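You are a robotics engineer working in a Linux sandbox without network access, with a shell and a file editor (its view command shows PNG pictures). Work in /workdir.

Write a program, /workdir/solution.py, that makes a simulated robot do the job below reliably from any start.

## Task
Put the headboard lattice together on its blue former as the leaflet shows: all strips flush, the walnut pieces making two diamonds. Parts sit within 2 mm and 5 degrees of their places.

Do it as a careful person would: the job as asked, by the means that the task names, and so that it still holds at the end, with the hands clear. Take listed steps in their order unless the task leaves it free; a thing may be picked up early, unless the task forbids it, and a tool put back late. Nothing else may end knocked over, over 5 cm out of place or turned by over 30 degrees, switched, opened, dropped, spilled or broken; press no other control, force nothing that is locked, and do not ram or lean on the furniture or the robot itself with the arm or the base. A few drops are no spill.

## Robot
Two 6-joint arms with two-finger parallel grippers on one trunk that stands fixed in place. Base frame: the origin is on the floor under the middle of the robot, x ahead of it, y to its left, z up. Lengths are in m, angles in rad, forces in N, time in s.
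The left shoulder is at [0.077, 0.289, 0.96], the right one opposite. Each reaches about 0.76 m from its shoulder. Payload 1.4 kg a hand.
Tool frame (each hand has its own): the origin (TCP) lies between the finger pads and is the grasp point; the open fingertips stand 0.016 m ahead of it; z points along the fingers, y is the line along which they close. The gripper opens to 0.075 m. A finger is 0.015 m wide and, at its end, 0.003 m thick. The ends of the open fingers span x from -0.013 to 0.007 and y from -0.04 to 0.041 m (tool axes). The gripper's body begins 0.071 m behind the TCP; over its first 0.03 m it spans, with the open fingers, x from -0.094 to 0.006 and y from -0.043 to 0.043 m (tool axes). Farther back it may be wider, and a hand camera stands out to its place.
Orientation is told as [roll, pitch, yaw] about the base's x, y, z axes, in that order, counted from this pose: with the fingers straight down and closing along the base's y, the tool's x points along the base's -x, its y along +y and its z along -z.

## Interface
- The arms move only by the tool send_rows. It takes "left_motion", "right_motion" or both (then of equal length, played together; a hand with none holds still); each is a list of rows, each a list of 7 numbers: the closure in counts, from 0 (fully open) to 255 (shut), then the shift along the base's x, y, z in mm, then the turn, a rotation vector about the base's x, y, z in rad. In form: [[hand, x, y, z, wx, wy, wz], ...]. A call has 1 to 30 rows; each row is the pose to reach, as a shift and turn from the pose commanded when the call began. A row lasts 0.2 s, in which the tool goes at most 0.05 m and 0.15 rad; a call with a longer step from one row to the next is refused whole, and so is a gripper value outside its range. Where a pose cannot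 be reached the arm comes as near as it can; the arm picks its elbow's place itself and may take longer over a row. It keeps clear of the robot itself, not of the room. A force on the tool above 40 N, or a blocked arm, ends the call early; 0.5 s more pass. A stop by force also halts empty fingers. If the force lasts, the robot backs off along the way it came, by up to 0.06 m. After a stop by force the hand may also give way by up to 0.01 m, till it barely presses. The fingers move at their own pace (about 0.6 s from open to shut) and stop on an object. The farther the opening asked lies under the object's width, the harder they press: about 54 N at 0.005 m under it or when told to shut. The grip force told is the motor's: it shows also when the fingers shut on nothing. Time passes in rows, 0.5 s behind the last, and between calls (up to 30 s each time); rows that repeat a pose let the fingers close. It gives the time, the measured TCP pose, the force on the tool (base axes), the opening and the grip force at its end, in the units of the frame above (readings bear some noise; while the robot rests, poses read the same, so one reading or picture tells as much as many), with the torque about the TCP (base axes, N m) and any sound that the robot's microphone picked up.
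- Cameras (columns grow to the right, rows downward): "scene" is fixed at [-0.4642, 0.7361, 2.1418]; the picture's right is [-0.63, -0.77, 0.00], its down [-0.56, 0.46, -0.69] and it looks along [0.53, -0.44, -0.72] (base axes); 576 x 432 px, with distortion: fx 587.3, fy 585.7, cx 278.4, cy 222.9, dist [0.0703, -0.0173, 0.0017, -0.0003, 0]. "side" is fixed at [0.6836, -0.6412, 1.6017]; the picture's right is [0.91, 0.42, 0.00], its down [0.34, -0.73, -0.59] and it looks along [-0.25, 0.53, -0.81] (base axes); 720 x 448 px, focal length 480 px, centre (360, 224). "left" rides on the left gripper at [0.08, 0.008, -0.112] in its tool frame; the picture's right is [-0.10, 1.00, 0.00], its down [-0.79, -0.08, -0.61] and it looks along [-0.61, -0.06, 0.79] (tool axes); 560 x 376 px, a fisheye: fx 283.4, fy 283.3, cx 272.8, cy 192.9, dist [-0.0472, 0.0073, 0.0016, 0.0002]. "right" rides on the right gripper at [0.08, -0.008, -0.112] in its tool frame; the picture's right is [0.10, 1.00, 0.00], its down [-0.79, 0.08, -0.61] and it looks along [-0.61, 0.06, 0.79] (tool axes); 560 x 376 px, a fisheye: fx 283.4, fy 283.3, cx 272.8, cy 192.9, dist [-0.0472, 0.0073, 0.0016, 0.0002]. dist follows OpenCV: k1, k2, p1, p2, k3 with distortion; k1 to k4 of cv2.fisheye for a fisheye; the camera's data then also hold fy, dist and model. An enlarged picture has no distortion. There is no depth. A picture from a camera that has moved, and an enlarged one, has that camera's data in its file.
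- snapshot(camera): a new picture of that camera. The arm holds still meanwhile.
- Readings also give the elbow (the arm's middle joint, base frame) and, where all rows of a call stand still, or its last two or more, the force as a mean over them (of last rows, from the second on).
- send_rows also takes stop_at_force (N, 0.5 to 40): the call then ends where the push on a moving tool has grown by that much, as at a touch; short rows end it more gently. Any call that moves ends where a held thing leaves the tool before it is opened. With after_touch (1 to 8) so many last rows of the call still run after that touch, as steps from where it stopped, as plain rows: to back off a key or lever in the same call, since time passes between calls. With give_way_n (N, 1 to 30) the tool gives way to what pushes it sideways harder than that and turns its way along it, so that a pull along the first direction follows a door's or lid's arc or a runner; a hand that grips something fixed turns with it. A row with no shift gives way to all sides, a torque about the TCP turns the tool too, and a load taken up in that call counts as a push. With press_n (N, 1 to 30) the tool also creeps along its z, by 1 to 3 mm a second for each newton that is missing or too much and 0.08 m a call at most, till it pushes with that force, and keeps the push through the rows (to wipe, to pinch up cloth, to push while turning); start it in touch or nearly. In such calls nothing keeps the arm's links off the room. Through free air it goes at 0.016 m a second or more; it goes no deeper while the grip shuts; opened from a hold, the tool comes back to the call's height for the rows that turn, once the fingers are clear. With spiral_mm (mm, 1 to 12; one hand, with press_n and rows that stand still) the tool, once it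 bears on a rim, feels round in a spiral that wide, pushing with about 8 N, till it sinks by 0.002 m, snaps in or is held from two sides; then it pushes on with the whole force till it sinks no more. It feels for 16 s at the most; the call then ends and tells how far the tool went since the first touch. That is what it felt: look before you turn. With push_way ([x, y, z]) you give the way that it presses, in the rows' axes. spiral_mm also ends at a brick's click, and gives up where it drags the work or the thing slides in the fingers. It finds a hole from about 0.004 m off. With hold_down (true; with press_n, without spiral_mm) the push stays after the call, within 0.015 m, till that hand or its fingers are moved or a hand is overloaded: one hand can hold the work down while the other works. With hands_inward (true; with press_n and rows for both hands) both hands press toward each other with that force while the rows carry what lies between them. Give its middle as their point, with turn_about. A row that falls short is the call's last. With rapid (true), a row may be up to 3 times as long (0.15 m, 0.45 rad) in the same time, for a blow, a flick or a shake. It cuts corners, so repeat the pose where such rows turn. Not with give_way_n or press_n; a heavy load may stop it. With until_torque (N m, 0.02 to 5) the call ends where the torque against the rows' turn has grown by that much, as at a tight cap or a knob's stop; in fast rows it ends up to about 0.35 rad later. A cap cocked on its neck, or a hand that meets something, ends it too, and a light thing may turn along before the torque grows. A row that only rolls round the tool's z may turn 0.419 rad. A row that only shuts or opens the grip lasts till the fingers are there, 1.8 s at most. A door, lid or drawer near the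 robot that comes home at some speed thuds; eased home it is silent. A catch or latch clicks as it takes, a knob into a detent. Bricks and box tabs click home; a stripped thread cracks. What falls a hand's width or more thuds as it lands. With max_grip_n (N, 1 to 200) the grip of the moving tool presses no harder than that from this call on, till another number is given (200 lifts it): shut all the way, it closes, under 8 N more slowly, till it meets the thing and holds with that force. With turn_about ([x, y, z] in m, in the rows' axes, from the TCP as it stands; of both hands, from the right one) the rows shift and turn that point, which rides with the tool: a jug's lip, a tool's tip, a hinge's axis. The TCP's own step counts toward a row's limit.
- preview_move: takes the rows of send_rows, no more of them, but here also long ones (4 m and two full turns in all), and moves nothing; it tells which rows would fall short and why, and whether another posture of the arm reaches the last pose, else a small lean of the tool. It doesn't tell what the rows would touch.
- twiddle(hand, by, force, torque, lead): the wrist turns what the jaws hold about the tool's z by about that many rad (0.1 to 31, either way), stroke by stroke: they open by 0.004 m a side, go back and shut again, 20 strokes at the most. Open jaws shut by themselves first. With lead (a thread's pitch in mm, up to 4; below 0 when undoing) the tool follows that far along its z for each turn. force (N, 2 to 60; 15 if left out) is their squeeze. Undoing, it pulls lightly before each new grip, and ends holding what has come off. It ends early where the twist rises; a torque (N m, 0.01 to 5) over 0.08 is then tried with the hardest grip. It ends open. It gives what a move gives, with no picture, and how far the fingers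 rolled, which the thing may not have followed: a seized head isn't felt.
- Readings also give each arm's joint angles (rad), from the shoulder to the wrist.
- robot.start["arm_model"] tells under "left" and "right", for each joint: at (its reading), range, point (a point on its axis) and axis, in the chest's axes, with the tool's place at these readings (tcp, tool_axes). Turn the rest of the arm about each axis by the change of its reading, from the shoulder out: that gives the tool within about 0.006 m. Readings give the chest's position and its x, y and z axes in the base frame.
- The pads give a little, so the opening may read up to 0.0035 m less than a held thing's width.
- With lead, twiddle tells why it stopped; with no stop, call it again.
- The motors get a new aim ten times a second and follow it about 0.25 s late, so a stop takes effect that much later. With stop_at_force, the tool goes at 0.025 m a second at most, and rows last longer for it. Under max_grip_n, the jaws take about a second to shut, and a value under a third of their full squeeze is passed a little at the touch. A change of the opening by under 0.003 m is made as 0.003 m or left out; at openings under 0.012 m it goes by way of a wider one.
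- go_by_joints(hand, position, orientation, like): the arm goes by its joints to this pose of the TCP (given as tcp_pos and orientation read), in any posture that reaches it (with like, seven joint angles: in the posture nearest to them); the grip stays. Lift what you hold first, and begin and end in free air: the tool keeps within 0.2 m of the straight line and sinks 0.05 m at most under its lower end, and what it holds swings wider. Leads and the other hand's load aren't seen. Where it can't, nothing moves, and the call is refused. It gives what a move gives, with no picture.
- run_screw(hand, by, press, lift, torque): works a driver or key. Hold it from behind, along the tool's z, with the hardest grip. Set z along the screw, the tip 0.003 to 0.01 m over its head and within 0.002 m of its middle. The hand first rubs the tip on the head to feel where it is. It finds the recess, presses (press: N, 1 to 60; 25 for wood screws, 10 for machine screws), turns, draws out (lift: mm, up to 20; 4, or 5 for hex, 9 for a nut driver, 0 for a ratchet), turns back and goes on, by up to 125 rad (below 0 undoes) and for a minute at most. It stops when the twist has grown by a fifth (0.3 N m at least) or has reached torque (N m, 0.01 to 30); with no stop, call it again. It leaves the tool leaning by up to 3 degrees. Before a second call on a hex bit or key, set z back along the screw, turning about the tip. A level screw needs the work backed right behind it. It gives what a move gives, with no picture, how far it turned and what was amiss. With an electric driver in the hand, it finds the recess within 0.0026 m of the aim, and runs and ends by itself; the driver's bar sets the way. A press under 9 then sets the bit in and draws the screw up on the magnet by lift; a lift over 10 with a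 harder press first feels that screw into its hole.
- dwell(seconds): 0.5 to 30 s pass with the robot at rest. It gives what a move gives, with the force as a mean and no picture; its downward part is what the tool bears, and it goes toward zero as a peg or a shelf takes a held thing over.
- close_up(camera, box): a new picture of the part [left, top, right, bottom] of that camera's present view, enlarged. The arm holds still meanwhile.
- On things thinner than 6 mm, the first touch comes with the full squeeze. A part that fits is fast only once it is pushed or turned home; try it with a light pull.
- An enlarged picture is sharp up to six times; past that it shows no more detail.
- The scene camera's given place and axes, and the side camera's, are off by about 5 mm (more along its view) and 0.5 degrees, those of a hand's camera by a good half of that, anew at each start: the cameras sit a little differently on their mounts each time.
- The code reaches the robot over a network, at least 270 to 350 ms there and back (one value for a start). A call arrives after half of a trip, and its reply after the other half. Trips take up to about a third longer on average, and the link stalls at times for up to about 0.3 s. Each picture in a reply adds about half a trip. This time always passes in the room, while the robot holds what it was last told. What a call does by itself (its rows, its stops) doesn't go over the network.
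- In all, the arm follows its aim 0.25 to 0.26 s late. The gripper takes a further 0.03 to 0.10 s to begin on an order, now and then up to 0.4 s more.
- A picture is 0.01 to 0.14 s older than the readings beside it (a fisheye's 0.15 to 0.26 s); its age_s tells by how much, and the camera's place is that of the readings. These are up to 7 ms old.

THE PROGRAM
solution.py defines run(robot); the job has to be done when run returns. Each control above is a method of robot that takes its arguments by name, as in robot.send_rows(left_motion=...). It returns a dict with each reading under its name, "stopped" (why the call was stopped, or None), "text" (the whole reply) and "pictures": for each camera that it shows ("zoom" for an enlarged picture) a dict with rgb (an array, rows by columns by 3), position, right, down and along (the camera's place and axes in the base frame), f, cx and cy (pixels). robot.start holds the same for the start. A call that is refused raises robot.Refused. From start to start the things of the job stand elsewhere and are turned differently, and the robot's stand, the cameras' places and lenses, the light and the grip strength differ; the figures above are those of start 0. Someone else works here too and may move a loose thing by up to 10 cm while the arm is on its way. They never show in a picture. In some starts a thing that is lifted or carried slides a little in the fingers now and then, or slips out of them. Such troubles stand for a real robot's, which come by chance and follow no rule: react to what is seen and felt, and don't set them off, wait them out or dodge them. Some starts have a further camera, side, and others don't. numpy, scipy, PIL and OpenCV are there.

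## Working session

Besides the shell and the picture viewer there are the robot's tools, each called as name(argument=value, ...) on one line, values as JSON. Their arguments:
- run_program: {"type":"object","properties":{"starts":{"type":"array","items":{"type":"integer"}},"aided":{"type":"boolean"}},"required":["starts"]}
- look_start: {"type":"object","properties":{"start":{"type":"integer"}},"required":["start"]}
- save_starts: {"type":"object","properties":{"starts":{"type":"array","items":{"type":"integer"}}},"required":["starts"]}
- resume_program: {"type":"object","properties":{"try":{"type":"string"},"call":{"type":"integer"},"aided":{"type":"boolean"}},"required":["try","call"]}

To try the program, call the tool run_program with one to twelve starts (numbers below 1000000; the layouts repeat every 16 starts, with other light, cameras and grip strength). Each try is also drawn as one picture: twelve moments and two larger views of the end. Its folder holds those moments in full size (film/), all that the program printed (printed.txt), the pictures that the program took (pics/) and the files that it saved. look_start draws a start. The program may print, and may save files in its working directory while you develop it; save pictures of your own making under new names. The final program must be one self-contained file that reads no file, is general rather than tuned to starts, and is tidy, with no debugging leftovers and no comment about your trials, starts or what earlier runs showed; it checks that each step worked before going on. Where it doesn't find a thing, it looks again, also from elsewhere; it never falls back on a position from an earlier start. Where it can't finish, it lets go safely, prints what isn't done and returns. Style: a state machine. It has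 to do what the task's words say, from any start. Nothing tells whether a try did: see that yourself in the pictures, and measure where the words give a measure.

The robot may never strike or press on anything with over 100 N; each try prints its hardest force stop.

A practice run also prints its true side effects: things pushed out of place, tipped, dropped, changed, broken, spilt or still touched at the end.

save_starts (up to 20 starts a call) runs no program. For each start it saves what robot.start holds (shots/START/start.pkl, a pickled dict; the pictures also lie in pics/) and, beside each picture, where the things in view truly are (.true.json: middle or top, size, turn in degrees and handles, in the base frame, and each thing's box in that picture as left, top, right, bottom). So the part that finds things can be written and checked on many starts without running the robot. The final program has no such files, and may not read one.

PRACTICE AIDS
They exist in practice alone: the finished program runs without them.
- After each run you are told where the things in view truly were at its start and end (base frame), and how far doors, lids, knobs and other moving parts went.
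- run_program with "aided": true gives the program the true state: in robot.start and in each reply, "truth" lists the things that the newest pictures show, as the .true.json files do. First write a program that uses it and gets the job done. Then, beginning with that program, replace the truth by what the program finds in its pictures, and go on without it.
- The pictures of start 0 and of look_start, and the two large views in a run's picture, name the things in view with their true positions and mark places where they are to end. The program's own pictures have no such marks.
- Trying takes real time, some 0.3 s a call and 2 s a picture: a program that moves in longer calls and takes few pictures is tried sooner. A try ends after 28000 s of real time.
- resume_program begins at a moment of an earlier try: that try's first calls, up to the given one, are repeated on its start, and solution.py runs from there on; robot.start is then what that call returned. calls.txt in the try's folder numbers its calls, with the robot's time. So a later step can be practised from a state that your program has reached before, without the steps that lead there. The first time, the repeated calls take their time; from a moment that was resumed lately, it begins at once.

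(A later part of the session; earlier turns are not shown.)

```bash
cd /workdir && cat src/a_geom.py src/b_shapes.py src/d_arm.py
```

```text
import itertools

import cv2
import numpy as np
from scipy.optimize import least_squares
from scipy.spatial import ConvexHull
from scipy.spatial.transform import Rotation

MM = 1e-3
DEG = np.pi / 180
X, Y, Z = np.eye(3)


class Trouble(Exception):
    """A step did not work out."""


# ---------------------------------------------------------------- geometry

def rot(vector):
    return cv2.Rodrigues(np.asarray(vector, float))[0]


def rotvec(matrix):
    return Rotation.from_matrix(matrix).as_rotvec()


def frame(turn=np.eye(3), place=(0, 0, 0)):
    pose = np.eye(4)
    pose[:3, :3], pose[:3, 3] = turn, place
    return pose


def shift(vector):
    return frame(place=vector)


def turn_about(vector, point=(0, 0, 0)):
    turn = rot(vector)
    return frame(turn, point - turn @ point)


def inv(pose):
    return frame(pose[:3, :3].T, -pose[:3, :3].T @ pose[:3, 3])


def apply(pose, points):
    return np.asarray(points) @ pose[:3, :3].T + pose[:3, 3]


def unit(vectors):
    return vectors / (np.linalg.norm(vectors, axis=-1, keepdims=True) + 1e-12)


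def nearest_turn(matrix):
    left, _, right = np.linalg.svd(matrix)
    return left @ right


def gap(pose, goal):
    """The shift and the turn (six numbers) that lead from one pose to another."""
    return np.r_[goal[:3, 3] - pose[:3, 3], rotvec(goal[:3, :3] @ pose[:3, :3].T)]


def moved(pose, step):
    """The pose after such a shift and turn."""
    return frame(rot(step[3:]) @ pose[:3, :3], pose[:3, 3] + step[:3])


def apart(pose, other):
    """How far apart two poses are, with turns counted at a lever of 0.12 m."""
    step = gap(pose, other)
    return max(np.linalg.norm(step[:3]), 0.12 * np.linalg.norm(step[3:]))


def line(start, goal, pace):
    """Poses on the straight way to a goal, at most pace apart."""
    step, count = gap(start, goal), int(np.ceil(apart(start, goal) / pace - 1e-6))
    return [moved(start, step * (i + 1) / count) for i in range(count)]


def level(place, yaw=0.0):
    return frame(rot(Z * yaw), place)


def yaw_of(pose):
    return np.arctan2(pose[1, 0], pose[0, 0])


def hand_pose(place, yaw=0.0, lean=0.0, roll=0.0):
    """Fingers down at a place, then rolled, leant forward and turned to a heading."""
    return frame(rot(Z * yaw) @ rot(-Y * lean) @ rot(X * roll) @ np.diag([-1.0, 1, -1]), place)


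# ---------------------------------------------------------------- shapes (sizes in mm)

OTHER, BLUE, COMB, PALE, WALNUT, GREEN, HAND = range(7)
PITCH = 70
HEIGHT = 20


class Shape:
    """Convex solids for casting rays at, and points along the edges for fitting."""

    def __init__(self):
        self.faces, self.stuff, self.corners = [], [], np.zeros((0, 3))
        self.points, self.ways = np.zeros((0, 3)), np.zeros((0, 3))

    def solid(self, corners, stuff):
        corners = np.array(corners, float) * MM
        faces = np.unique(ConvexHull(corners).equations.round(7), axis=0)
        self.faces.append(np.resize(faces, (8, 4)))
        self.stuff.append(stuff)
        self.corners = np.vstack([self.corners, corners])

    def box(self, xs, ys, zs, stuff):
        self.solid(list(itertools.product(xs, ys, zs)), stuff)

    def outline(self, polygon, axis, low, high):
        """Adds the edges of a polygon drawn out along an axis; returns its corners."""
        a, b = (np.insert(np.array(polygon, float), axis, end, 1) for end in (low, high))
        for i in range(len(a)):
            for start, end in ((a[i - 1], a[i]), (b[i - 1], b[i]), (a[i], b[i])):
                length = np.linalg.norm(end - start)
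                count = max(1, round((length - 2) / (2 if length < 30 else 3.2)))
                along = 1 + (length - 2) * (np.arange(count) + 0.5) / count
                way = (end - start) / length
                self.points = np.vstack([self.points, (start + along[:, None] * way) * MM])
                self.ways = np.vstack([self.ways, np.tile(way, (count, 1))])
        return np.vstack([a, b])


def teeth(length, notches, width):
    """From where to where the wood stands between evenly spaced notches."""
    middles = (np.arange(notches) - (notches - 1) / 2) * PITCH
    ends = np.r_[-length / 2, np.c_[middles - width / 2, middles + width / 2].ravel(), length / 2]
    return ends.reshape(-1, 2)


def toothed(spans, root, tip, back):
    """The polygon of a comb-like profile."""
    zigzag = [p for a, b in spans for p in ((a, root), (a, tip), (b, tip), (b, root))]
    return [(spans[-1][1], back), (spans[0][0], back)] + zigzag[1:-1]


def strip_shape(length, notches, side):
    shape, spans, top = Shape(), teeth(length, notches, 10.5), side * HEIGHT / 2
    shape.box((-length / 2, length / 2), (-5, 5), (-top, 0), PALE)
    for span in spans:
        shape.box(span, (-5, 5), (0, top), PALE)
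    shape.outline(toothed(spans, 0, top, -top), 1, -5, 5)
    return shape


def diagonal_shape(length=84, width=8):
    shape, a, b = Shape(), length / 2, width / 2
    polygon = [(a, 0), (a - b, b), (b - a, b), (-a, 0), (b - a, -b), (a - b, -b)]
    shape.solid(shape.outline(polygon, 2, -HEIGHT / 2, HEIGHT / 2), WALNUT)
    return shape


def former_shape():
    """The origin is the middle of the plate's top; the combs lie at both ends of y."""
    shape, spans = Shape(), teeth(187.6, 3, 10.8)
    shape.solid(shape.outline([(-95, -180), (95, -180), (95, 180), (-95, 180)], 2, -24, 0), BLUE)
    for end in (1, -1):
        tip, root, back = end * 150.2, end * 165.5, end * 180
        shape.box((spans[0][0], spans[-1][1]), (root, back), (0, 9), COMB)
        for span in spans:
            shape.box(span, (tip, root), (0, 9), COMB)
        shape.outline(toothed(spans, root, tip, back), 2, 0, 9)
    return shape


def hand_shape(opening):
    """A little more than the gripper hides; the origin lies between the fingertips."""
    shape, half = Shape(), opening / MM / 2
    sections = [(1.5, -6.5, 4), (-20, -22.5, 8), (-75, -75, 32)]
    for side, part in itertools.product((1, -1), (sections[:2], sections[1:])):
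        shape.solid([(x, side * (half + y), z) for z, back, thick in part
                     for x in (7.5, back) for y in (-1.5, thick)], HAND)
    shape.box((-95, 9), (-60, 60), (-130, -74), HAND)
    return shape


class Kind:
    def __init__(self, name, shape, length, width):
        self.name, self.shape, self.stuff = name, shape, shape.stuff[0]
        self.length, self.width = length * MM, width * MM


LONG = Kind("long strip", strip_shape(330, 5, 1), 330, 10)
SHORT = Kind("short strip", strip_shape(190, 3, -1), 190, 10)
DIAGONAL = Kind("walnut piece", diagonal_shape(), 84, 8)
FORMER = former_shape()


def cast(bodies, rays):
    """Distance, material and surface normal where rays from the origin first meet a body."""
    far = 9.0
    distance, stuff, normal = np.full(len(rays), far), np.zeros(len(rays), int), np.zeros_like(rays)
    for shape, pose in bodies:
        near = np.flatnonzero(pierce_box(shape.corners.min(0), shape.corners.max(0), pose, rays))
        if not len(near):
            continue
        faces = np.array(shape.faces)
        normals = faces[..., :3] @ pose[:3, :3].T
        slope = np.tensordot(rays[near], normals, (1, 2)) + 1e-12
        depth = (normals @ pose[:3, 3] - faces[..., 3]) / slope
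        enter, leave = np.where(slope < 0, depth, -far), np.where(slope > 0, depth, far).min(2)
        face, enter = enter.argmax(2), enter.max(2)
        enter = np.where((enter > 0) & (enter < leave), enter, far)
        solid = enter.argmin(1)
        rows = np.flatnonzero(enter.min(1) < distance[near])
        solid, hit = solid[rows], near[rows]
        distance[hit], stuff[hit] = enter[rows, solid], np.array(shape.stuff)[solid]
        normal[hit] = normals[solid, face[rows, solid]]
    return distance, stuff, normal


def pierce_box(low, high, pose, rays):
    origin, ways = inv(pose)[:3, 3], rays @ pose[:3, :3] + 1e-12
    a, b = (low - origin) / ways, (high - origin) / ways
    return np.minimum(a, b).max(1) <= np.maximum(a, b).min(1)


# ---------------------------------------------------------------- arms

JOINTS = [0, 1, 3, 4, 5, 6]
TIP = shift((0.5 * MM, 0, 16 * MM))       # from the TCP to the point between the fingertips
WIDE = 75 * MM
STRAIGHT_ELBOW = 0.24
# What is learnt about an arm: joint offsets, sag under load, base shift, camera tilt.
DOUBT = np.r_[np.full(6, 0.06), np.full(4, 0.1), np.full(3, 0.015), np.full(3, 0.007)]


class Arm:
    """One arm. All poses are true poses of the point between the fingertips."""

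    def __init__(self, robot, readings, side):
        self.robot, self.readings, self.side = robot, readings, side
        self.sign = 1 if side == "left" else -1
        model, chest = readings["arm_model"][side], np.array(readings["chest position"])
        self.home, self.limits = np.array(model["at"])[JOINTS], np.array(model["range"])[JOINTS]
        self.pivots, self.axes = np.array(model["point"])[JOINTS] + chest, unit(np.array(model["axis"])[JOINTS])
        self.home_pose = frame(nearest_turn(np.array(model["tool_axes"]).T), model["tcp"] + chest) @ TIP
        self.base = self.pivots[0]
        self.take_readings()
        self.lens = Lens(readings["pictures"][side])
        self.picture_size = np.array(readings["pictures"][side]["rgb"].shape[1::-1])
        self.told_mount = inv(self.told) @ self.told_camera(readings["pictures"][side])
        self.errors, self.mount_shift, self.cast_of_light = np.zeros(len(DOUBT)), np.zeros(3), np.zeros(2)
        self.opening = WIDE

    # ---- kinematics

    def take_readings(self):
        turn = Rotation.from_euler("xyz", self.reading("orientation")).as_matrix()
        self.told = frame(turn, self.reading("tcp_pos")) @ hand_pose((0, 0, 0)) @ TIP
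        self.joints = np.array(self.reading("joint angles"))[JOINTS]

    def reading(self, name):
        return self.readings[f"{self.side}_{name}"]

    @staticmethod
    def told_camera(data):
        return frame(nearest_turn(np.array([data["right"], data["down"], data["along"]]).T), data["position"])

    def chain(self, joints):
        pose, pivots, axes = np.eye(4), [], []
        for pivot, axis, angle in zip(self.pivots, self.axes, joints - self.home):
            pivots.append(apply(pose, pivot))
            axes.append(pose[:3, :3] @ axis)
            pose = pose @ turn_about(axis * angle, pivot)
        return pose @ self.home_pose, np.array(pivots), np.array(axes)

    def model(self, joints, errors):
        """The pose as read and the true pose at these joint readings, and the Jacobian."""
        told, pivots, axes = self.chain(joints)
        load = (np.cross(apply(told, (-0.04, 0, -0.11)) - pivots, -Z) * axes).sum(1)
        true = self.chain(joints + errors[:6] + np.r_[0, errors[6:10] * load[1:5], 0])[0]
        return told, shift(errors[10:13]) @ true, np.c_[np.cross(axes, told[:3, 3] - pivots), axes].T

    def correction(self, joints, errors):
        told, true, _ = self.model(joints, errors)
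        return true @ inv(told)

    def mount(self, errors):
        return frame(rot(errors[13:16]), self.mount_shift) @ self.told_mount

    @property
    def pose(self):
        return self.correction(self.joints, self.errors) @ self.told

    def solve(self, goal, seed=None):
        """The joint angles that reach a pose, or None."""
        if seed is None:
            way = goal[:3, 3] - self.base
            bearing, heading = np.arctan2(way[1], way[0]), np.arctan2(-goal[0, 1], goal[1, 1])
            seed = np.array([bearing, 0.9, 1.2, 0.9, np.pi / 2, (bearing - heading + np.pi) % (2 * np.pi) - np.pi])
        low, high = self.limits.T + [[0.04], [-0.04]]
        low[2] = STRAIGHT_ELBOW + 0.2
        joints, weights = np.clip(seed, low, high), np.array([1, 1, 1, 0.2, 0.2, 0.2])
        for _ in range(14):
            _, pose, jacobian = self.model(joints, self.errors)
            miss, jacobian = gap(pose, goal) * weights, jacobian * weights[:, None]
            if np.linalg.norm(miss) < 0.1 * MM:
                return joints
            step = np.linalg.solve(jacobian.T @ jacobian + 1e-5 * np.eye(6), jacobian.T @ miss)
            joints = np.clip(joints + step / max(1, np.abs(step).max() / 0.5), low, high)
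        return None

    def strain(self, goal):
        """0 for an easy posture, about 1 close to the arm's limits, infinite beyond them."""
        joints = self.solve(goal)
        if joints is None:
            return np.inf
        room = np.minimum(joints - self.limits[:, 0], self.limits[:, 1] - joints).min()
        return max(0, 1 - (joints[2] - STRAIGHT_ELBOW - 0.2) / 0.7) ** 2 + max(0, 1 - room / 0.3) ** 2

    # ---- motion

    def follow(self, goals, **options):
        """Plays one row for each pose, as steps from where the hand stands; tells why it stopped."""
        joints, origin, poses = self.joints, self.told @ inv(TIP), []
        for goal in goals:
            reached = self.solve(goal, joints)
            joints = joints if reached is None else reached
            last = poses[-1] if poses else origin
            step = gap(last, inv(self.correction(joints, self.errors)) @ goal @ inv(TIP))
            count = int(max(np.linalg.norm(step[:3]) / 0.045, np.linalg.norm(step[3:]) / 0.14)) + 1
            poses += [moved(last, step * (i + 1) / count) for i in range(count)]
        while poses:
            count = 30 if options else 20
            batch, poses = poses[:count], poses[count:]
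            stopped = self.send([gap(origin, pose) for pose in batch], **options)
            if stopped:
                return stopped
            origin = batch[-1]
        return None

    def send(self, steps, **options):
        closure = float(np.clip(255 * (1 - self.opening / WIDE), 0, 255))
        rows = [[closure, *map(float, step[:3] / MM), *map(float, step[3:])] for step in steps]
        reply = self.robot.send_rows(**{f"{self.side}_motion": rows}, **options)
        self.readings.update(reply)
        self.take_readings()
        return reply["stopped"]

    def free_move(self, goals):
        stopped = self.follow(goals + goals[-1:])
        if stopped:
            raise Trouble(f"the {self.side} arm was stopped: {stopped}")

    def glide(self, goal, pace=15 * MM):
        """Goes straight to a pose, by about pace in a row."""
        self.free_move(line(self.pose, goal, pace))

    def settle(self, goal, within=1.0 * MM, pace=6 * MM, tries=4):
        """Goes straight to a pose and makes up for what the soft joints leave."""
        for _ in range(tries):
            if apart(self.pose, goal) < within:
                break
            self.glide(goal, pace)

    def raised(self, pose, floor):
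        """The pose lifted to a height, and drawn in toward the arm's base if need be."""
        up, inward = Z * max(0, floor - pose[2, 3]), unit((self.base - pose[:3, 3]) * (1, 1, 0))
        poses = [shift(up + inward * back) @ pose for back in (0, 0.015, 0.03, 0.05)] if up.any() else [pose]
        return next((pose for pose in poses if self.solve(pose) is not None), poses[0])

    def travel(self, goal, floor):
        """Goes to a pose by way of the joints, crossing over no lower than floor."""
        start = self.pose
        first, last = self.raised(start, floor), self.raised(goal, floor)
        begin, end = self.solve(first, self.joints), self.solve(last)
        if end is None:
            raise Trouble(f"a pose is out of the {self.side} arm's reach")
        begin, path = self.joints if begin is None else begin, []
        count = int(max(np.abs(end - begin).max() / 0.09, np.linalg.norm(gap(first, last)[:3]) / 0.03)) + 2
        for share in 0.5 - 0.5 * np.cos(np.linspace(0, np.pi, count + 1)[1:]):
            pose = self.model(begin + share * (end - begin), self.errors)[1]
            pose[2, 3] = max(pose[2, 3], first[2, 3] + share * (last[2, 3] - first[2, 3]))
            path.append(pose)
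        self.free_move(line(start, first, 0.02) + path + line(last, goal, 0.02))

    def grip(self, opening):
        self.opening = opening
        self.send([np.zeros(6)] * 2)
        return self.reading("gripper_width")

    # ---- sight

    def look(self, points=None):
        """A picture; given points that fill little of the view, an enlarged one of them."""
        box = None
        if points is not None:
            pixels = self.lens.project(apply(inv(self.pose @ self.mount(self.errors)), points))
            low, high = np.clip([pixels.min(0) - 14, pixels.max(0) + 14], 0, self.picture_size)
            if 10 < (high - low).min() and (high - low).max() < 240:
                half = max((high - low).max(), 90) / 2
                middle = np.clip((low + high) / 2, half, self.picture_size - half)
                box = [int(edge) for edge in np.r_[middle - half, middle + half]]
        if box:
            data = self.robot.close_up(camera=self.side, box=box)["pictures"]["zoom"]
        else:
            data = self.robot.snapshot(camera=self.side)["pictures"][self.side]
        self.told = self.told_camera(data) @ inv(self.told_mount)
        pose = self.pose
        hand = hand_shape(self.reading("gripper_width")), pose
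        return Picture(data["rgb"], Lens(data), pose @ self.mount(self.errors), hand, self.cast_of_light)

    def sighting_pose(self, target, distance, yaw, lean, roll=0.0):
        """The hand's pose from which the camera sees a point this far beyond the fingertips."""
        pose = hand_pose(target, yaw, lean, roll)
        return pose @ shift(unit(self.told_mount[:3, 3]) * distance)

    def bearing(self, point):
        return np.arctan2(point[1] - self.base[1], point[0] - self.base[0])
```

```bash
cd /workdir && cat src/c_vision.py
```

```text
# ---------------------------------------------------------------- vision

# log(red / green) and log(blue / green) of each material
CHROMA = {BLUE: (-0.27, 0.22), COMB: (0.21, -0.21), PALE: (0.02, -0.115),
          WALNUT: (0.19, -0.14), GREEN: (-0.17, -0.05), HAND: (-0.02, 0.02)}
FISHEYE_FOCAL = 283


class Lens:
    """A hand camera's fisheye, or the plain lens of an enlarged picture."""

    def __init__(self, data):
        self.fisheye = data.get("model") == "fisheye"
        self.focal = np.array([data["f"], data.get("fy", data["f"])])
        self.centre = np.array([data["cx"], data["cy"]]) - 0.5 * self.fisheye
        self.series = np.r_[data["dist"][3::-1], 1] if self.fisheye else None

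    def project(self, points):
        if not self.fisheye:
            return points[..., :2] / np.maximum(points[..., 2:], 1e-6) * self.focal + self.centre
        radius = np.hypot(points[..., 0], points[..., 1]) + 1e-12
        angle = np.arctan2(radius, points[..., 2])
        bent = angle * np.polyval(self.series, angle ** 2)
        return points[..., :2] * (bent / radius)[..., None] * self.focal + self.centre


class Picture:
    """A hand camera's picture, with the camera's pose and what the gripper hides."""

    def __init__(self, rgb, lens, pose, hand, cast_of_light):
        self.rgb, self.lens, self.pose, self.hand = rgb, lens, pose, hand
        self.colour = cv2.GaussianBlur(rgb.astype(np.float32), (0, 0), 0.7)
        red, green, blue = np.moveaxis(np.log(self.colour + 8), 2, 0)
        tone = np.dstack([red - green - cast_of_light[0], blue - green - cast_of_light[1], green])
        self.tone = tone.astype(np.float32)
        lit = cv2.blur(self.colour.max(2), (3, 3)) > 3
        self.lit = cv2.erode(lit.astype(np.uint8), np.ones((7, 7)), borderValue=0)

    def local(self, bodies):
        """Bodies in the camera's frame."""
        return [(shape, inv(self.pose) @ pose) for shape, pose in bodies]

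    @staticmethod
    def read(image, pixels):
        flat = pixels.reshape(-1, pixels.shape[-2], 2).astype(np.float32)
        values = cv2.remap(image, flat, None, cv2.INTER_LINEAR, borderMode=cv2.BORDER_REPLICATE)
        return values.reshape(pixels.shape[:-1] + image.shape[2:])

    def in_view(self, points):
        return (points[..., 2] > 0.02) & (self.read(self.lit, self.lens.project(points)) > 0)

    def plan_view(self, points, known=()):
        """The tones at a grid of points, and what the gripper and known bodies show there."""
        points = apply(inv(self.pose), points)
        stuff = cast(self.local([self.hand, *known]), unit(points.reshape(-1, 3)))[1].reshape(points.shape[:-1])
        return self.read(self.tone, self.lens.project(points)), np.where(self.in_view(points), stuff, HAND)


def materials(tone):
    """The chance of each material for pixels of these tones."""
    score = np.full(tone.shape[:-1] + (7,), -4.5, np.float32)
    for stuff, (red, blue) in CHROMA.items():
        score[..., stuff] = -((tone[..., 0] - red) ** 2 + (tone[..., 1] - blue) ** 2) / (2 * 0.05 ** 2)
    score[..., COMB] -= 6 * np.maximum(4.4 - tone[..., 2], 0)
    score[..., PALE] -= 6 * np.maximum(3.9 - tone[..., 2], 0)
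    score[..., WALNUT] -= 8 * np.maximum(tone[..., 2] - 4.6, 0)
    chance = np.exp(score - score.max(-1, keepdims=True))
    return chance / chance.sum(-1, keepdims=True)


class Edges:
    """The points of a model's edges that should show in a picture."""

    def __init__(self, picture, bodies, others, every):
        points = np.vstack([apply(pose, shape.points[::every]) for shape, pose in bodies])
        ways = np.vstack([shape.ways[::every] @ pose[:3, :3].T for shape, pose in bodies])
        keep = picture.in_view(points[None])[0]
        points, ways = points[keep], ways[keep]
        distance = np.linalg.norm(points, axis=1)
        across = np.cross(unit(points), ways)
        pixel = distance / picture.lens.focal[0]
        aside = unit(across) * pixel[:, None]
        before, after = (cast(bodies + others, unit(points + side * aside)) for side in (-1, 1))
        nearest = np.minimum(before[0], after[0])
        keep = ((nearest > distance - 0.8 * MM - 3 * pixel) & (nearest < distance + 10 * MM)
                & (np.linalg.norm(across, axis=1) > 0.3) & (before[1] != HAND) & (after[1] != HAND)
                & ((before[1] != after[1]) | ((before[2] * after[2]).sum(1) < 0.9)))
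        self.points, self.before, self.after = points[keep], before[1][keep], after[1][keep]
        self.brighter = np.round((after[2] - before[2])[keep] @ picture.pose[2, :3])
        self.pixels = picture.lens.project(self.points)
        flow = np.stack([picture.lens.project(self.points + 1e-5 * axis) - self.pixels
                         for axis in np.eye(3)], -1) / 1e-5
        self.along = unit(np.einsum("nij,nj->ni", flow, ways[keep]))
        normal = self.along[:, ::-1] * (-1, 1)
        rate = np.einsum("ni,nij->nj", normal, flow)
        side = np.sign((rate * across[keep]).sum(1))[:, None]
        self.normal, self.rate = normal * side, rate * side

    def search(self, picture, radius):
        """How far off (px) the picture has each edge, and how sure that is."""
        close = radius < 6
        step = 0.5 if close else 1.0
        band = round(np.clip(radius / 3, 2, 5) / step)
        reach = int(radius / step) + band
        offsets = np.arange(-reach, reach + 1) * step
        lines = self.pixels[:, None] + offsets[:, None] * self.normal[:, None]
        lines = lines + np.multiply.outer((-1.2, 0, 1.2), self.along[:, None])
        chance = materials(picture.read(picture.tone, lines).mean(0))
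        colour = picture.read(picture.colour, lines).mean(0)
        rows, inner = np.arange(len(colour)), np.arange(band, len(offsets) - band)
        first, second = chance[rows, :, self.before], chance[rows, :, self.after]
        first, second = (np.where(self.before[:, None] == OTHER, 1 - second, first),
                         np.where(self.after[:, None] == OTHER, 1 - first, second))

        def means(values):
            total = np.cumsum(np.pad(values, ((0, 0), (1, 0))), 1) / band
            return total[:, inner] - total[:, inner - band], total[:, inner + band + 1] - total[:, inner + 1]

        change = -np.subtract(*means(second - first)) / 2
        lighter = -np.subtract(*means(np.log(colour[..., 1] + 8))) * self.brighter[:, None]
        crease = np.minimum(*means(first)) * np.where(self.brighter[:, None], np.clip(lighter / 0.4, 0, 1), 0.3 * close)
        score = np.where((self.before == self.after)[:, None], crease, 0.1 * close + np.clip(change, 0, 1))
        slope = np.linalg.norm(np.gradient(colour, step, axis=1), axis=2)
        peak = (slope[:, inner] >= slope[:, inner - 1]) & (slope[:, inner] > slope[:, inner + 1])
        contrast = np.minimum(slope[:, inner] / (colour[:, inner].mean(2) + 15) / 0.06, 1)
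        score = score * contrast * peak * np.exp(-0.5 * (offsets[inner] / radius) ** 2)
        best, score = inner[score.argmax(1)], score.max(1)
        a, b, c = (slope[rows, best + k] for k in (-1, 0, 1))
        found = offsets[best] + step * np.clip((a - c) / (2 * (a - 2 * b + c) - 1e-9), -1, 1)
        return found, np.where(score > 0.06, np.minimum(2 * score, 1), 0)


class Fit:
    """Moves a rigid group of (shape, pose in the group) until its edges lie on the picture's.

    doubt tells how far off the guess may be (shift and turn along the group's own axes),
    radius how far to search at first, in pixels of the fisheye.
    """

    def __init__(self, picture, group, guess, doubt, others=(), radius=12):
        others = picture.local([picture.hand, *others])
        start = pose = inv(picture.pose) @ guess
        axes = np.kron(np.eye(2), start[:3, :3])
        prior = axes @ np.diag(np.asarray(doubt, float) ** -2) @ axes.T
        self.pose, self.quality, self.count = guess, 0.0, 0
        self.points, self.good = np.zeros((0, 3)), np.zeros(0)
        widest = radius * picture.lens.focal[0] / FISHEYE_FOCAL
        for radius in np.geomspace(widest, 2, int(np.log(widest) / 0.45) + 1):
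            edges = Edges(picture, [(shape, pose @ at) for shape, at in group], others, 2 if radius > 6 else 1)
            if len(edges.points) < 8:
                return
            found, sure = edges.search(picture, radius)
            rates = np.c_[edges.rate, np.cross(edges.points - pose[:3, 3], edges.rate)]
            step = np.zeros(6)
            for scale in np.geomspace(radius, max(0.4, radius / 6), 6):
                weight = sure / (1 + ((rates @ step - found) / scale) ** 2) ** 2 / (2 * scale) ** 2
                self.information = rates.T @ (rates * weight[:, None])
                step = np.linalg.solve(self.information + prior,
                                       rates.T @ (weight * found) - prior @ gap(start, pose))
            pose = moved(pose, step)
        clear = (edges.before != edges.after) | (edges.brighter != 0)
        self.seen, self.pose = pose, picture.pose @ pose
        self.points = apply(inv(pose), edges.points[clear])
        self.good = (sure * (np.abs(rates @ step - found) < (1 if picture.lens.fisheye else 1.5)))[clear]
        self.count, self.quality = self.good.sum(), self.good.sum() / max(clear.sum(), 8)
        self.pixels = edges.pixels[clear]  # DEV

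    def ends(self, kind):
        """How well the worse and the better end of a part agree with the picture."""
        margin = 4.5 * MM if kind is DIAGONAL else 0.5 * MM
        ends = [self.good[side * self.points[:, 0] > kind.length / 2 - margin] for side in (1, -1)]
        return sorted(end.sum() / max(len(end), 4) for end in ends)


def grid_around(middle, half, cell):
    steps = np.arange(-half, half + cell / 2, cell)
    return np.stack(np.meshgrid(steps, steps, [0.0]), -1)[:, :, 0] + middle


def best_matches(evidence, grid, template, yaws, size, count):
    """The level poses at which template(along, across) agrees best with a plan view."""
    cell = grid[0, 1, 0] - grid[0, 0, 0]
    steps = np.arange(-round(size / cell), round(size / cell) + 1) * cell
    xs, ys = np.meshgrid(steps, steps)
    best, heading = np.full(evidence.shape, -np.inf, np.float32), np.zeros(evidence.shape)
    for yaw in yaws:
        kernel = template(np.abs(xs * np.cos(yaw) + ys * np.sin(yaw)), np.abs(ys * np.cos(yaw) - xs * np.sin(yaw)))
        score = cv2.filter2D(evidence.astype(np.float32), -1, kernel.astype(np.float32), borderType=cv2.BORDER_CONSTANT)
        heading[score > best] = yaw
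        best = np.maximum(best, score)
    matches = []
    for _ in range(count):
        at = np.unravel_index(best.argmax(), best.shape)
        matches.append((float(best[at]), level(grid[at], heading[at])))
        local = np.abs(apply(inv(matches[-1][1]), grid))
        best[(local[..., 0] < 0.7 * size) & (local[..., 1] < 12 * MM)] = -np.inf
    return matches


def spot_former(picture, height):
    """A rough pose of the former, or None."""
    grid = grid_around(np.array([0.5, 0.0, height]), 0.5, 5 * MM)
    tone, stuff = picture.plan_view(grid)

    def template(x, y):
        inside = (x < 0.095) & (y < 0.15)
        return inside / inside.sum()

    evidence = (1.5 * materials(tone)[..., BLUE] - 0.5) * (stuff != HAND)
    score, pose = best_matches(evidence, grid, template, np.arange(-90, 90, 4) * DEG, 0.18, 1)[0]
    return pose if score > 0.3 else None


def spot_parts(picture, kind, middle, half, known):
    """Rough poses of bars of this kind's size and colour within a square."""
    grid = grid_around(middle, half, 2.5 * MM)
    tone, stuff = picture.plan_view(grid, known)
    evidence = materials(tone)[..., kind.stuff] * ~np.isin(stuff, (HAND, COMB, kind.stuff))
    if kind.stuff == PALE:
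        evidence *= np.clip((tone[..., 2] - 4.7) / 0.3, 0, 1)

    def template(along, across):
        bar = (along < kind.length / 2) & (across < 4 * MM)
        flanks = (along < kind.length / 2) & (across > 15 * MM) & (across < 22 * MM)
        beyond = (along > kind.length / 2 + 8 * MM) & (along < kind.length / 2 + 25 * MM) & (across < 4 * MM)
        return bar / bar.sum() - 0.7 * flanks / flanks.sum() - 0.5 * beyond / beyond.sum()

    yaws = np.arange(-np.pi / 2, np.pi / 2, 8 * MM / kind.length)
    matches = best_matches(evidence, grid, template, yaws, kind.length / 2 + 25 * MM, 12)
    return [pose for score, pose in matches if score > 0.2]


def fit_loose(picture, kind, guess, known, radius=12):
    """Fits a part that may stand on the board or the bench, or lean from one to the other."""
    doubt = (0.01, 0.008, 0.008, 0.05, 0.1, 0.1) if kind is DIAGONAL else (0.01, 0.008, 0.008, 0.03, 0.03, 0.05)
    return Fit(picture, [(kind.shape, np.eye(4))], guess, doubt, known, radius)


def find_parts(picture, kind, middle, half, known):
    """The fits of the whole parts of a kind around a point of the board, in whatever attitude."""
    fits, eye, share = [], picture.pose[:3, 3], 0.5 if kind is DIAGONAL else 1
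    for spot in spot_parts(picture, kind, middle + Z * share * HEIGHT * MM, half, known):
        tries = []
        for roll in (0, 90) if kind is DIAGONAL else (0, 90, -90, 180):
            height = HEIGHT * MM if roll % 180 == 0 else kind.width
            place = eye + (spot[:3, 3] - eye) * (middle[2] + share * height - eye[2]) / (spot[2, 3] - eye[2])
            guess = level((*place[:2], middle[2] + height / 2), yaw_of(spot)) @ frame(rot(X * roll * DEG))
            tries.append(fit_loose(picture, kind, guess, known))
        best = max(tries, key=lambda fit: fit.quality)
        fresh = all(np.linalg.norm(gap(fit.pose, best.pose)[:3]) > 0.01 for fit in fits)
        if best.quality > 0.55 and best.ends(kind)[0] > 0.25 and fresh:
            fits.append(best)
    return fits


def spot_fingertip(picture, near):
    """The pixel of a dark fingertip that points up the picture before the blue plate, or None."""
    steps = np.arange(-22, 22, 0.25)
    pixels = np.stack(np.meshgrid(steps, steps), -1) + near
    blue = picture.read(picture.colour, pixels)[..., 2]
    dark, light = np.percentile(blue, (2, 60))
    _, labels = cv2.connectedComponents((blue < dark + 0.4 * (light - dark)).astype(np.uint8))
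    rows, columns = np.nonzero(labels == np.bincount(labels[-1][labels[-1] > 0], minlength=2)[1:].argmax() + 1)
    if light < 1.8 * dark or len(rows) < 400 or rows.min() < 8:
        return None
    top = rows < rows.min() + 12
    return pixels[rows[top], columns[top]].mean(0) if np.ptp(columns[top]) < 40 else None
```

```bash
cd /workdir && cat src/e_cal.py src/f_job.py
```

```text
# ---------------------------------------------------------------- calibration

APEX = (5.5 * MM, 1.0 * MM, -1.5 * MM)    # what shows as a finger's tip, from its inner end


def fingertip_points(opening):
    return np.array([(APEX[0], side * (opening / 2 + APEX[1]), APEX[2]) for side in (1, -1)])


class Calibration:
    """Learns each arm's errors and the former's pose from sightings of the former."""

    def __init__(self, arms, former):
        self.arms, self.former, self.height = arms, former, former[2, 3]
        self.sightings, self.tips = [], {arm: [] for arm in arms}

    def add(self, arm, picture, fit):
        wrist = apply(inv(picture.pose) @ arm.pose, (0, 0, -0.12))
        lever = np.eye(6)
        lever[:3, 3:] = np.cross(fit.seen[:3, 3] - wrist, np.eye(3))
        play = lever * np.repeat((0.6 * MM, 0.15 * DEG), 3)
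        spread = 4 * np.linalg.inv(fit.information + np.eye(6)) + play @ play.T
        self.sightings.append((arm, arm.joints, arm.told, fit.seen, np.linalg.inv(np.linalg.cholesky(spread))))
        self.learn_light(arm, picture, fit.seen)
        self.learn_mount(arm, picture)
        self.solve()

    @staticmethod
    def learn_light(arm, picture, seen):
        points = apply(seen, grid_around(np.zeros(3), 0.08, 0.01))
        tones, colours = (picture.read(image, arm.lens.project(points)) for image in (picture.tone, picture.colour))
        plate = tones[picture.in_view(points) & (tones[..., 1] - tones[..., 0] > 0.3) & (colours.max(-1) < 250)]
        if len(plate) > 30:
            arm.cast_of_light = arm.cast_of_light + 0.7 * (np.median(plate[:, :2], 0) - CHROMA[BLUE])

    def learn_mount(self, arm, picture):
        """Shifts the camera on its mount until the fingertips show where they are."""
        points = fingertip_points(arm.reading("gripper_width"))
        for point, near in zip(points, arm.lens.project(apply(inv(arm.mount(arm.errors)), points))):
            pixel = spot_fingertip(picture, near)
            if pixel is not None:
                self.tips[arm].append((point, pixel))
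        if self.tips[arm]:
            points, pixels = (np.array(column) for column in zip(*self.tips[arm]))

            def misses(offset):
                mount = frame(rot(arm.errors[13:16]), offset * MM) @ arm.told_mount
                return np.r_[(arm.lens.project(apply(inv(mount), points)) - pixels).ravel(), offset / 20]

            arm.mount_shift = least_squares(misses, arm.mount_shift / MM, loss="soft_l1").x * MM

    def solve(self):
        def unpack(state):
            errors = dict(zip(self.arms, state[:-4].reshape(len(self.arms), -1) * DOUBT))
            return errors, level(state[-4:-1], state[-1])

        def misses(state):
            errors, former = unpack(state)
            terms = [state[:-4], [(state[-2] - self.height) / 0.01]]
            for arm, joints, told, seen, weight in self.sightings:
                camera = arm.correction(joints, errors[arm]) @ told @ arm.mount(errors[arm])
                terms.append(weight @ gap(inv(camera) @ former, seen))
            return np.concatenate(terms)

        state = np.r_[np.ravel([arm.errors / DOUBT for arm in self.arms]), self.former[:3, 3], yaw_of(self.former)]
        errors, self.former = unpack(least_squares(misses, state, method="lm", max_nfev=250).x)
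        for arm in self.arms:
            arm.errors = errors[arm]


# ---------------------------------------------------------------- the job

PLATE_HEIGHT = 0.763                      # a first guess; the pictures settle it
FORMER_DOUBT = (0.03, 0.03, 0.03, 0.1, 0.1, 0.1)


LONG_PLACES = [level(np.array((x, 0, 10)) * MM, np.pi / 2) for x in (-70, 0, 70)]
SHORT_PLACES = [level(np.array((0, y, 10)) * MM) for y in (0, 140, -140, 70, -70)]
DIAGONAL_PLACES = [level(np.array((x, y, 10)) * MM, np.sign(x) * slant * 45 * DEG)
                   for x in (-35, 35) for y, slant in ((-105, 1), (-35, -1), (35, 1), (105, -1))]


def side_hold(along, heading, lean, roll=0.0):
    """Fingers on the two broad faces of a standing part."""
    return hand_pose((along, 0, (5.5 * np.sin(abs(lean)) - 4.5) * MM), heading, lean, roll)


def tooth_hold(along, heading, lean):
    """Fingers in two notches of a long strip, which leaves the hand free to lean across it."""
    return hand_pose((along, 0, (5.5 * np.sin(abs(lean)) + 2.5) * MM), heading, lean)


class Job:
    def __init__(self, robot):
        readings = dict(robot.start)
        self.left, self.right = self.arms = [Arm(robot, readings, side) for side in ("left", "right")]
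        self.former, self.placed = level((0.5, 0, PLATE_HEIGHT)), []

    @property
    def clear_height(self):
        return self.former[2, 3] + 0.075

    def park(self, arm):
        goal = hand_pose(arm.base * (1, 1, 0) + (0.2, arm.sign * 0.17, PLATE_HEIGHT + 0.19), arm.sign * 30 * DEG)
        if np.linalg.norm(gap(arm.pose, goal)[:3]) > 0.04:
            arm.travel(goal, self.clear_height)

    def use(self, arm):
        self.park(self.left if arm is self.right else self.right)
        return arm

    def find_former(self, arm):
        for x, y, yaw in ((0.38, 0.1, -10), (0.36, -0.08, -20), (0.36, 0.25, 0), (0.25, 0.1, -10)):
            place = (x, arm.sign * y, PLATE_HEIGHT + 0.22)
            arm.travel(hand_pose(place, arm.sign * yaw * DEG, 12 * DEG), self.clear_height)
            picture = arm.look()
            guess = spot_former(picture, PLATE_HEIGHT)
            if guess is not None:
                fit = Fit(picture, [(FORMER, np.eye(4))], guess, FORMER_DOUBT, radius=45)
                if fit.quality > 0.5 and fit.count > 60:
                    return picture, fit
        raise Trouble("the former is not to be seen")

    def calibrate(self):
        calibration = None
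        for arm in (self.right, self.left):
            picture, fit = self.find_former(self.use(arm))
            calibration = calibration or Calibration(self.arms, level((*fit.pose[:2, 3], PLATE_HEIGHT), yaw_of(fit.pose)))
            calibration.add(arm, picture, fit)
            for turn, lean, roll, distance in ((45, 0, 0, 0.2), (50, 20, -20, 0.15), (0, 0, 15, 0.22), (0, 25, 0, 0.15),
                                               (-55, 0, 0, 0.2), (-30, 15, 20, 0.17)):
                target = calibration.former[:3, 3]
                poses = (arm.sighting_pose(target + unit(arm.base - target) * (1, 1, 0) * back, distance,
                                           arm.bearing(target) + arm.sign * turn * DEG,
                                           (lean + more) * DEG, arm.sign * roll * DEG)
                         for back, more in ((0, 0), (0.03, 5), (0.06, 10), (0.1, 10), (0.14, 15)))
                pose = next((pose for pose in poses if arm.strain(pose) < 0.7), None)
                if pose is not None:
                    arm.travel(pose, self.clear_height)
                    picture = arm.look()
                    fit = Fit(picture, [(FORMER, np.eye(4))], calibration.former, FORMER_DOUBT, radius=30)
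                    if fit.quality > 0.5 and fit.count > 60:
                        calibration.add(arm, picture, fit)
        self.former = calibration.former
        self.calibration = calibration  # DEV

    # ---- seeing

    def assembly(self):
        """The former and what is in place on it, in the former's frame."""
        return [(FORMER, np.eye(4))] + [(kind.shape, place) for kind, place in self.placed]

    def known(self):
        return [(shape, self.former @ at) for shape, at in self.assembly()]

    @property
    def board(self):
        """The point of the board under the former's middle."""
        return self.former[:3, 3] - Z * 24 * MM

    def see_former(self, arm, others=()):
        """The former's pose as this arm sees it from where it stands."""
        picture = arm.look()
        for radius, doubt in ((10, 0.005), (30, 0.02)):
            fit = Fit(picture, self.assembly(), self.former, (doubt, doubt, 0.004, 0.015, 0.015, 4 * doubt), others, radius)
            if fit.quality > 0.6 and fit.count > 60:
                self.former = level((*fit.pose[:2, 3], self.former[2, 3]), yaw_of(fit.pose))
                return fit.pose, picture
        raise Trouble("the former is not where it was")

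    def see_part(self, arm, kind, pose, radius=12):
        """A loose part's pose from a close look, or None."""
        fit = fit_loose(arm.look(apply(pose, kind.shape.corners)), kind, pose, self.known(), radius)
        return fit.pose if fit.quality > 0.6 and fit.ends(kind)[1] > 0.4 else None

    def see_hold(self, arm, kind, hold, doubt, picture=None):
        """The hand's pose in the frame of the part that it holds."""
        pose = arm.pose @ inv(hold)
        picture = picture or arm.look(apply(pose, kind.shape.corners))
        fit = Fit(picture, [(kind.shape, np.eye(4))], arm.pose @ inv(hold), doubt, self.known(), 6)
        return inv(fit.pose) @ arm.pose if fit.quality > 0.5 else None

    def survey(self, arm, kind, middle):
        """The poses of the loose parts of a kind that show from above a point of the board."""
        poses = (arm.sighting_pose(middle + X * 0.04, 0.17, 0, lean * DEG) for lean in range(5, 40, 5))
        arm.grip(WIDE)
        arm.travel(next(pose for pose in poses if arm.strain(pose) < 0.7), self.clear_height)
        return [fit.pose for fit in find_parts(arm.look(), kind, middle, 0.32, self.known())]

    # ---- picking up

    def pick(self, arm, kind, pose, hold, width):
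        arm.opening = min(WIDE, width + (7 if width > 0.05 else 18) * MM)
        arm.travel(shift(Z * 0.035) @ pose @ hold, self.clear_height)
        pose = self.see_part(arm, kind, pose)
        arm.settle(shift(Z * 0.022) @ pose @ hold, 2 * MM)
        pose = self.see_part(arm, kind, pose, 6)
        arm.settle(pose @ hold, 1.2 * MM)
        hold = inv(pose) @ arm.pose
        arm.grip(0)
        arm.glide(shift(Z * 0.05) @ arm.pose)
        return hold
```

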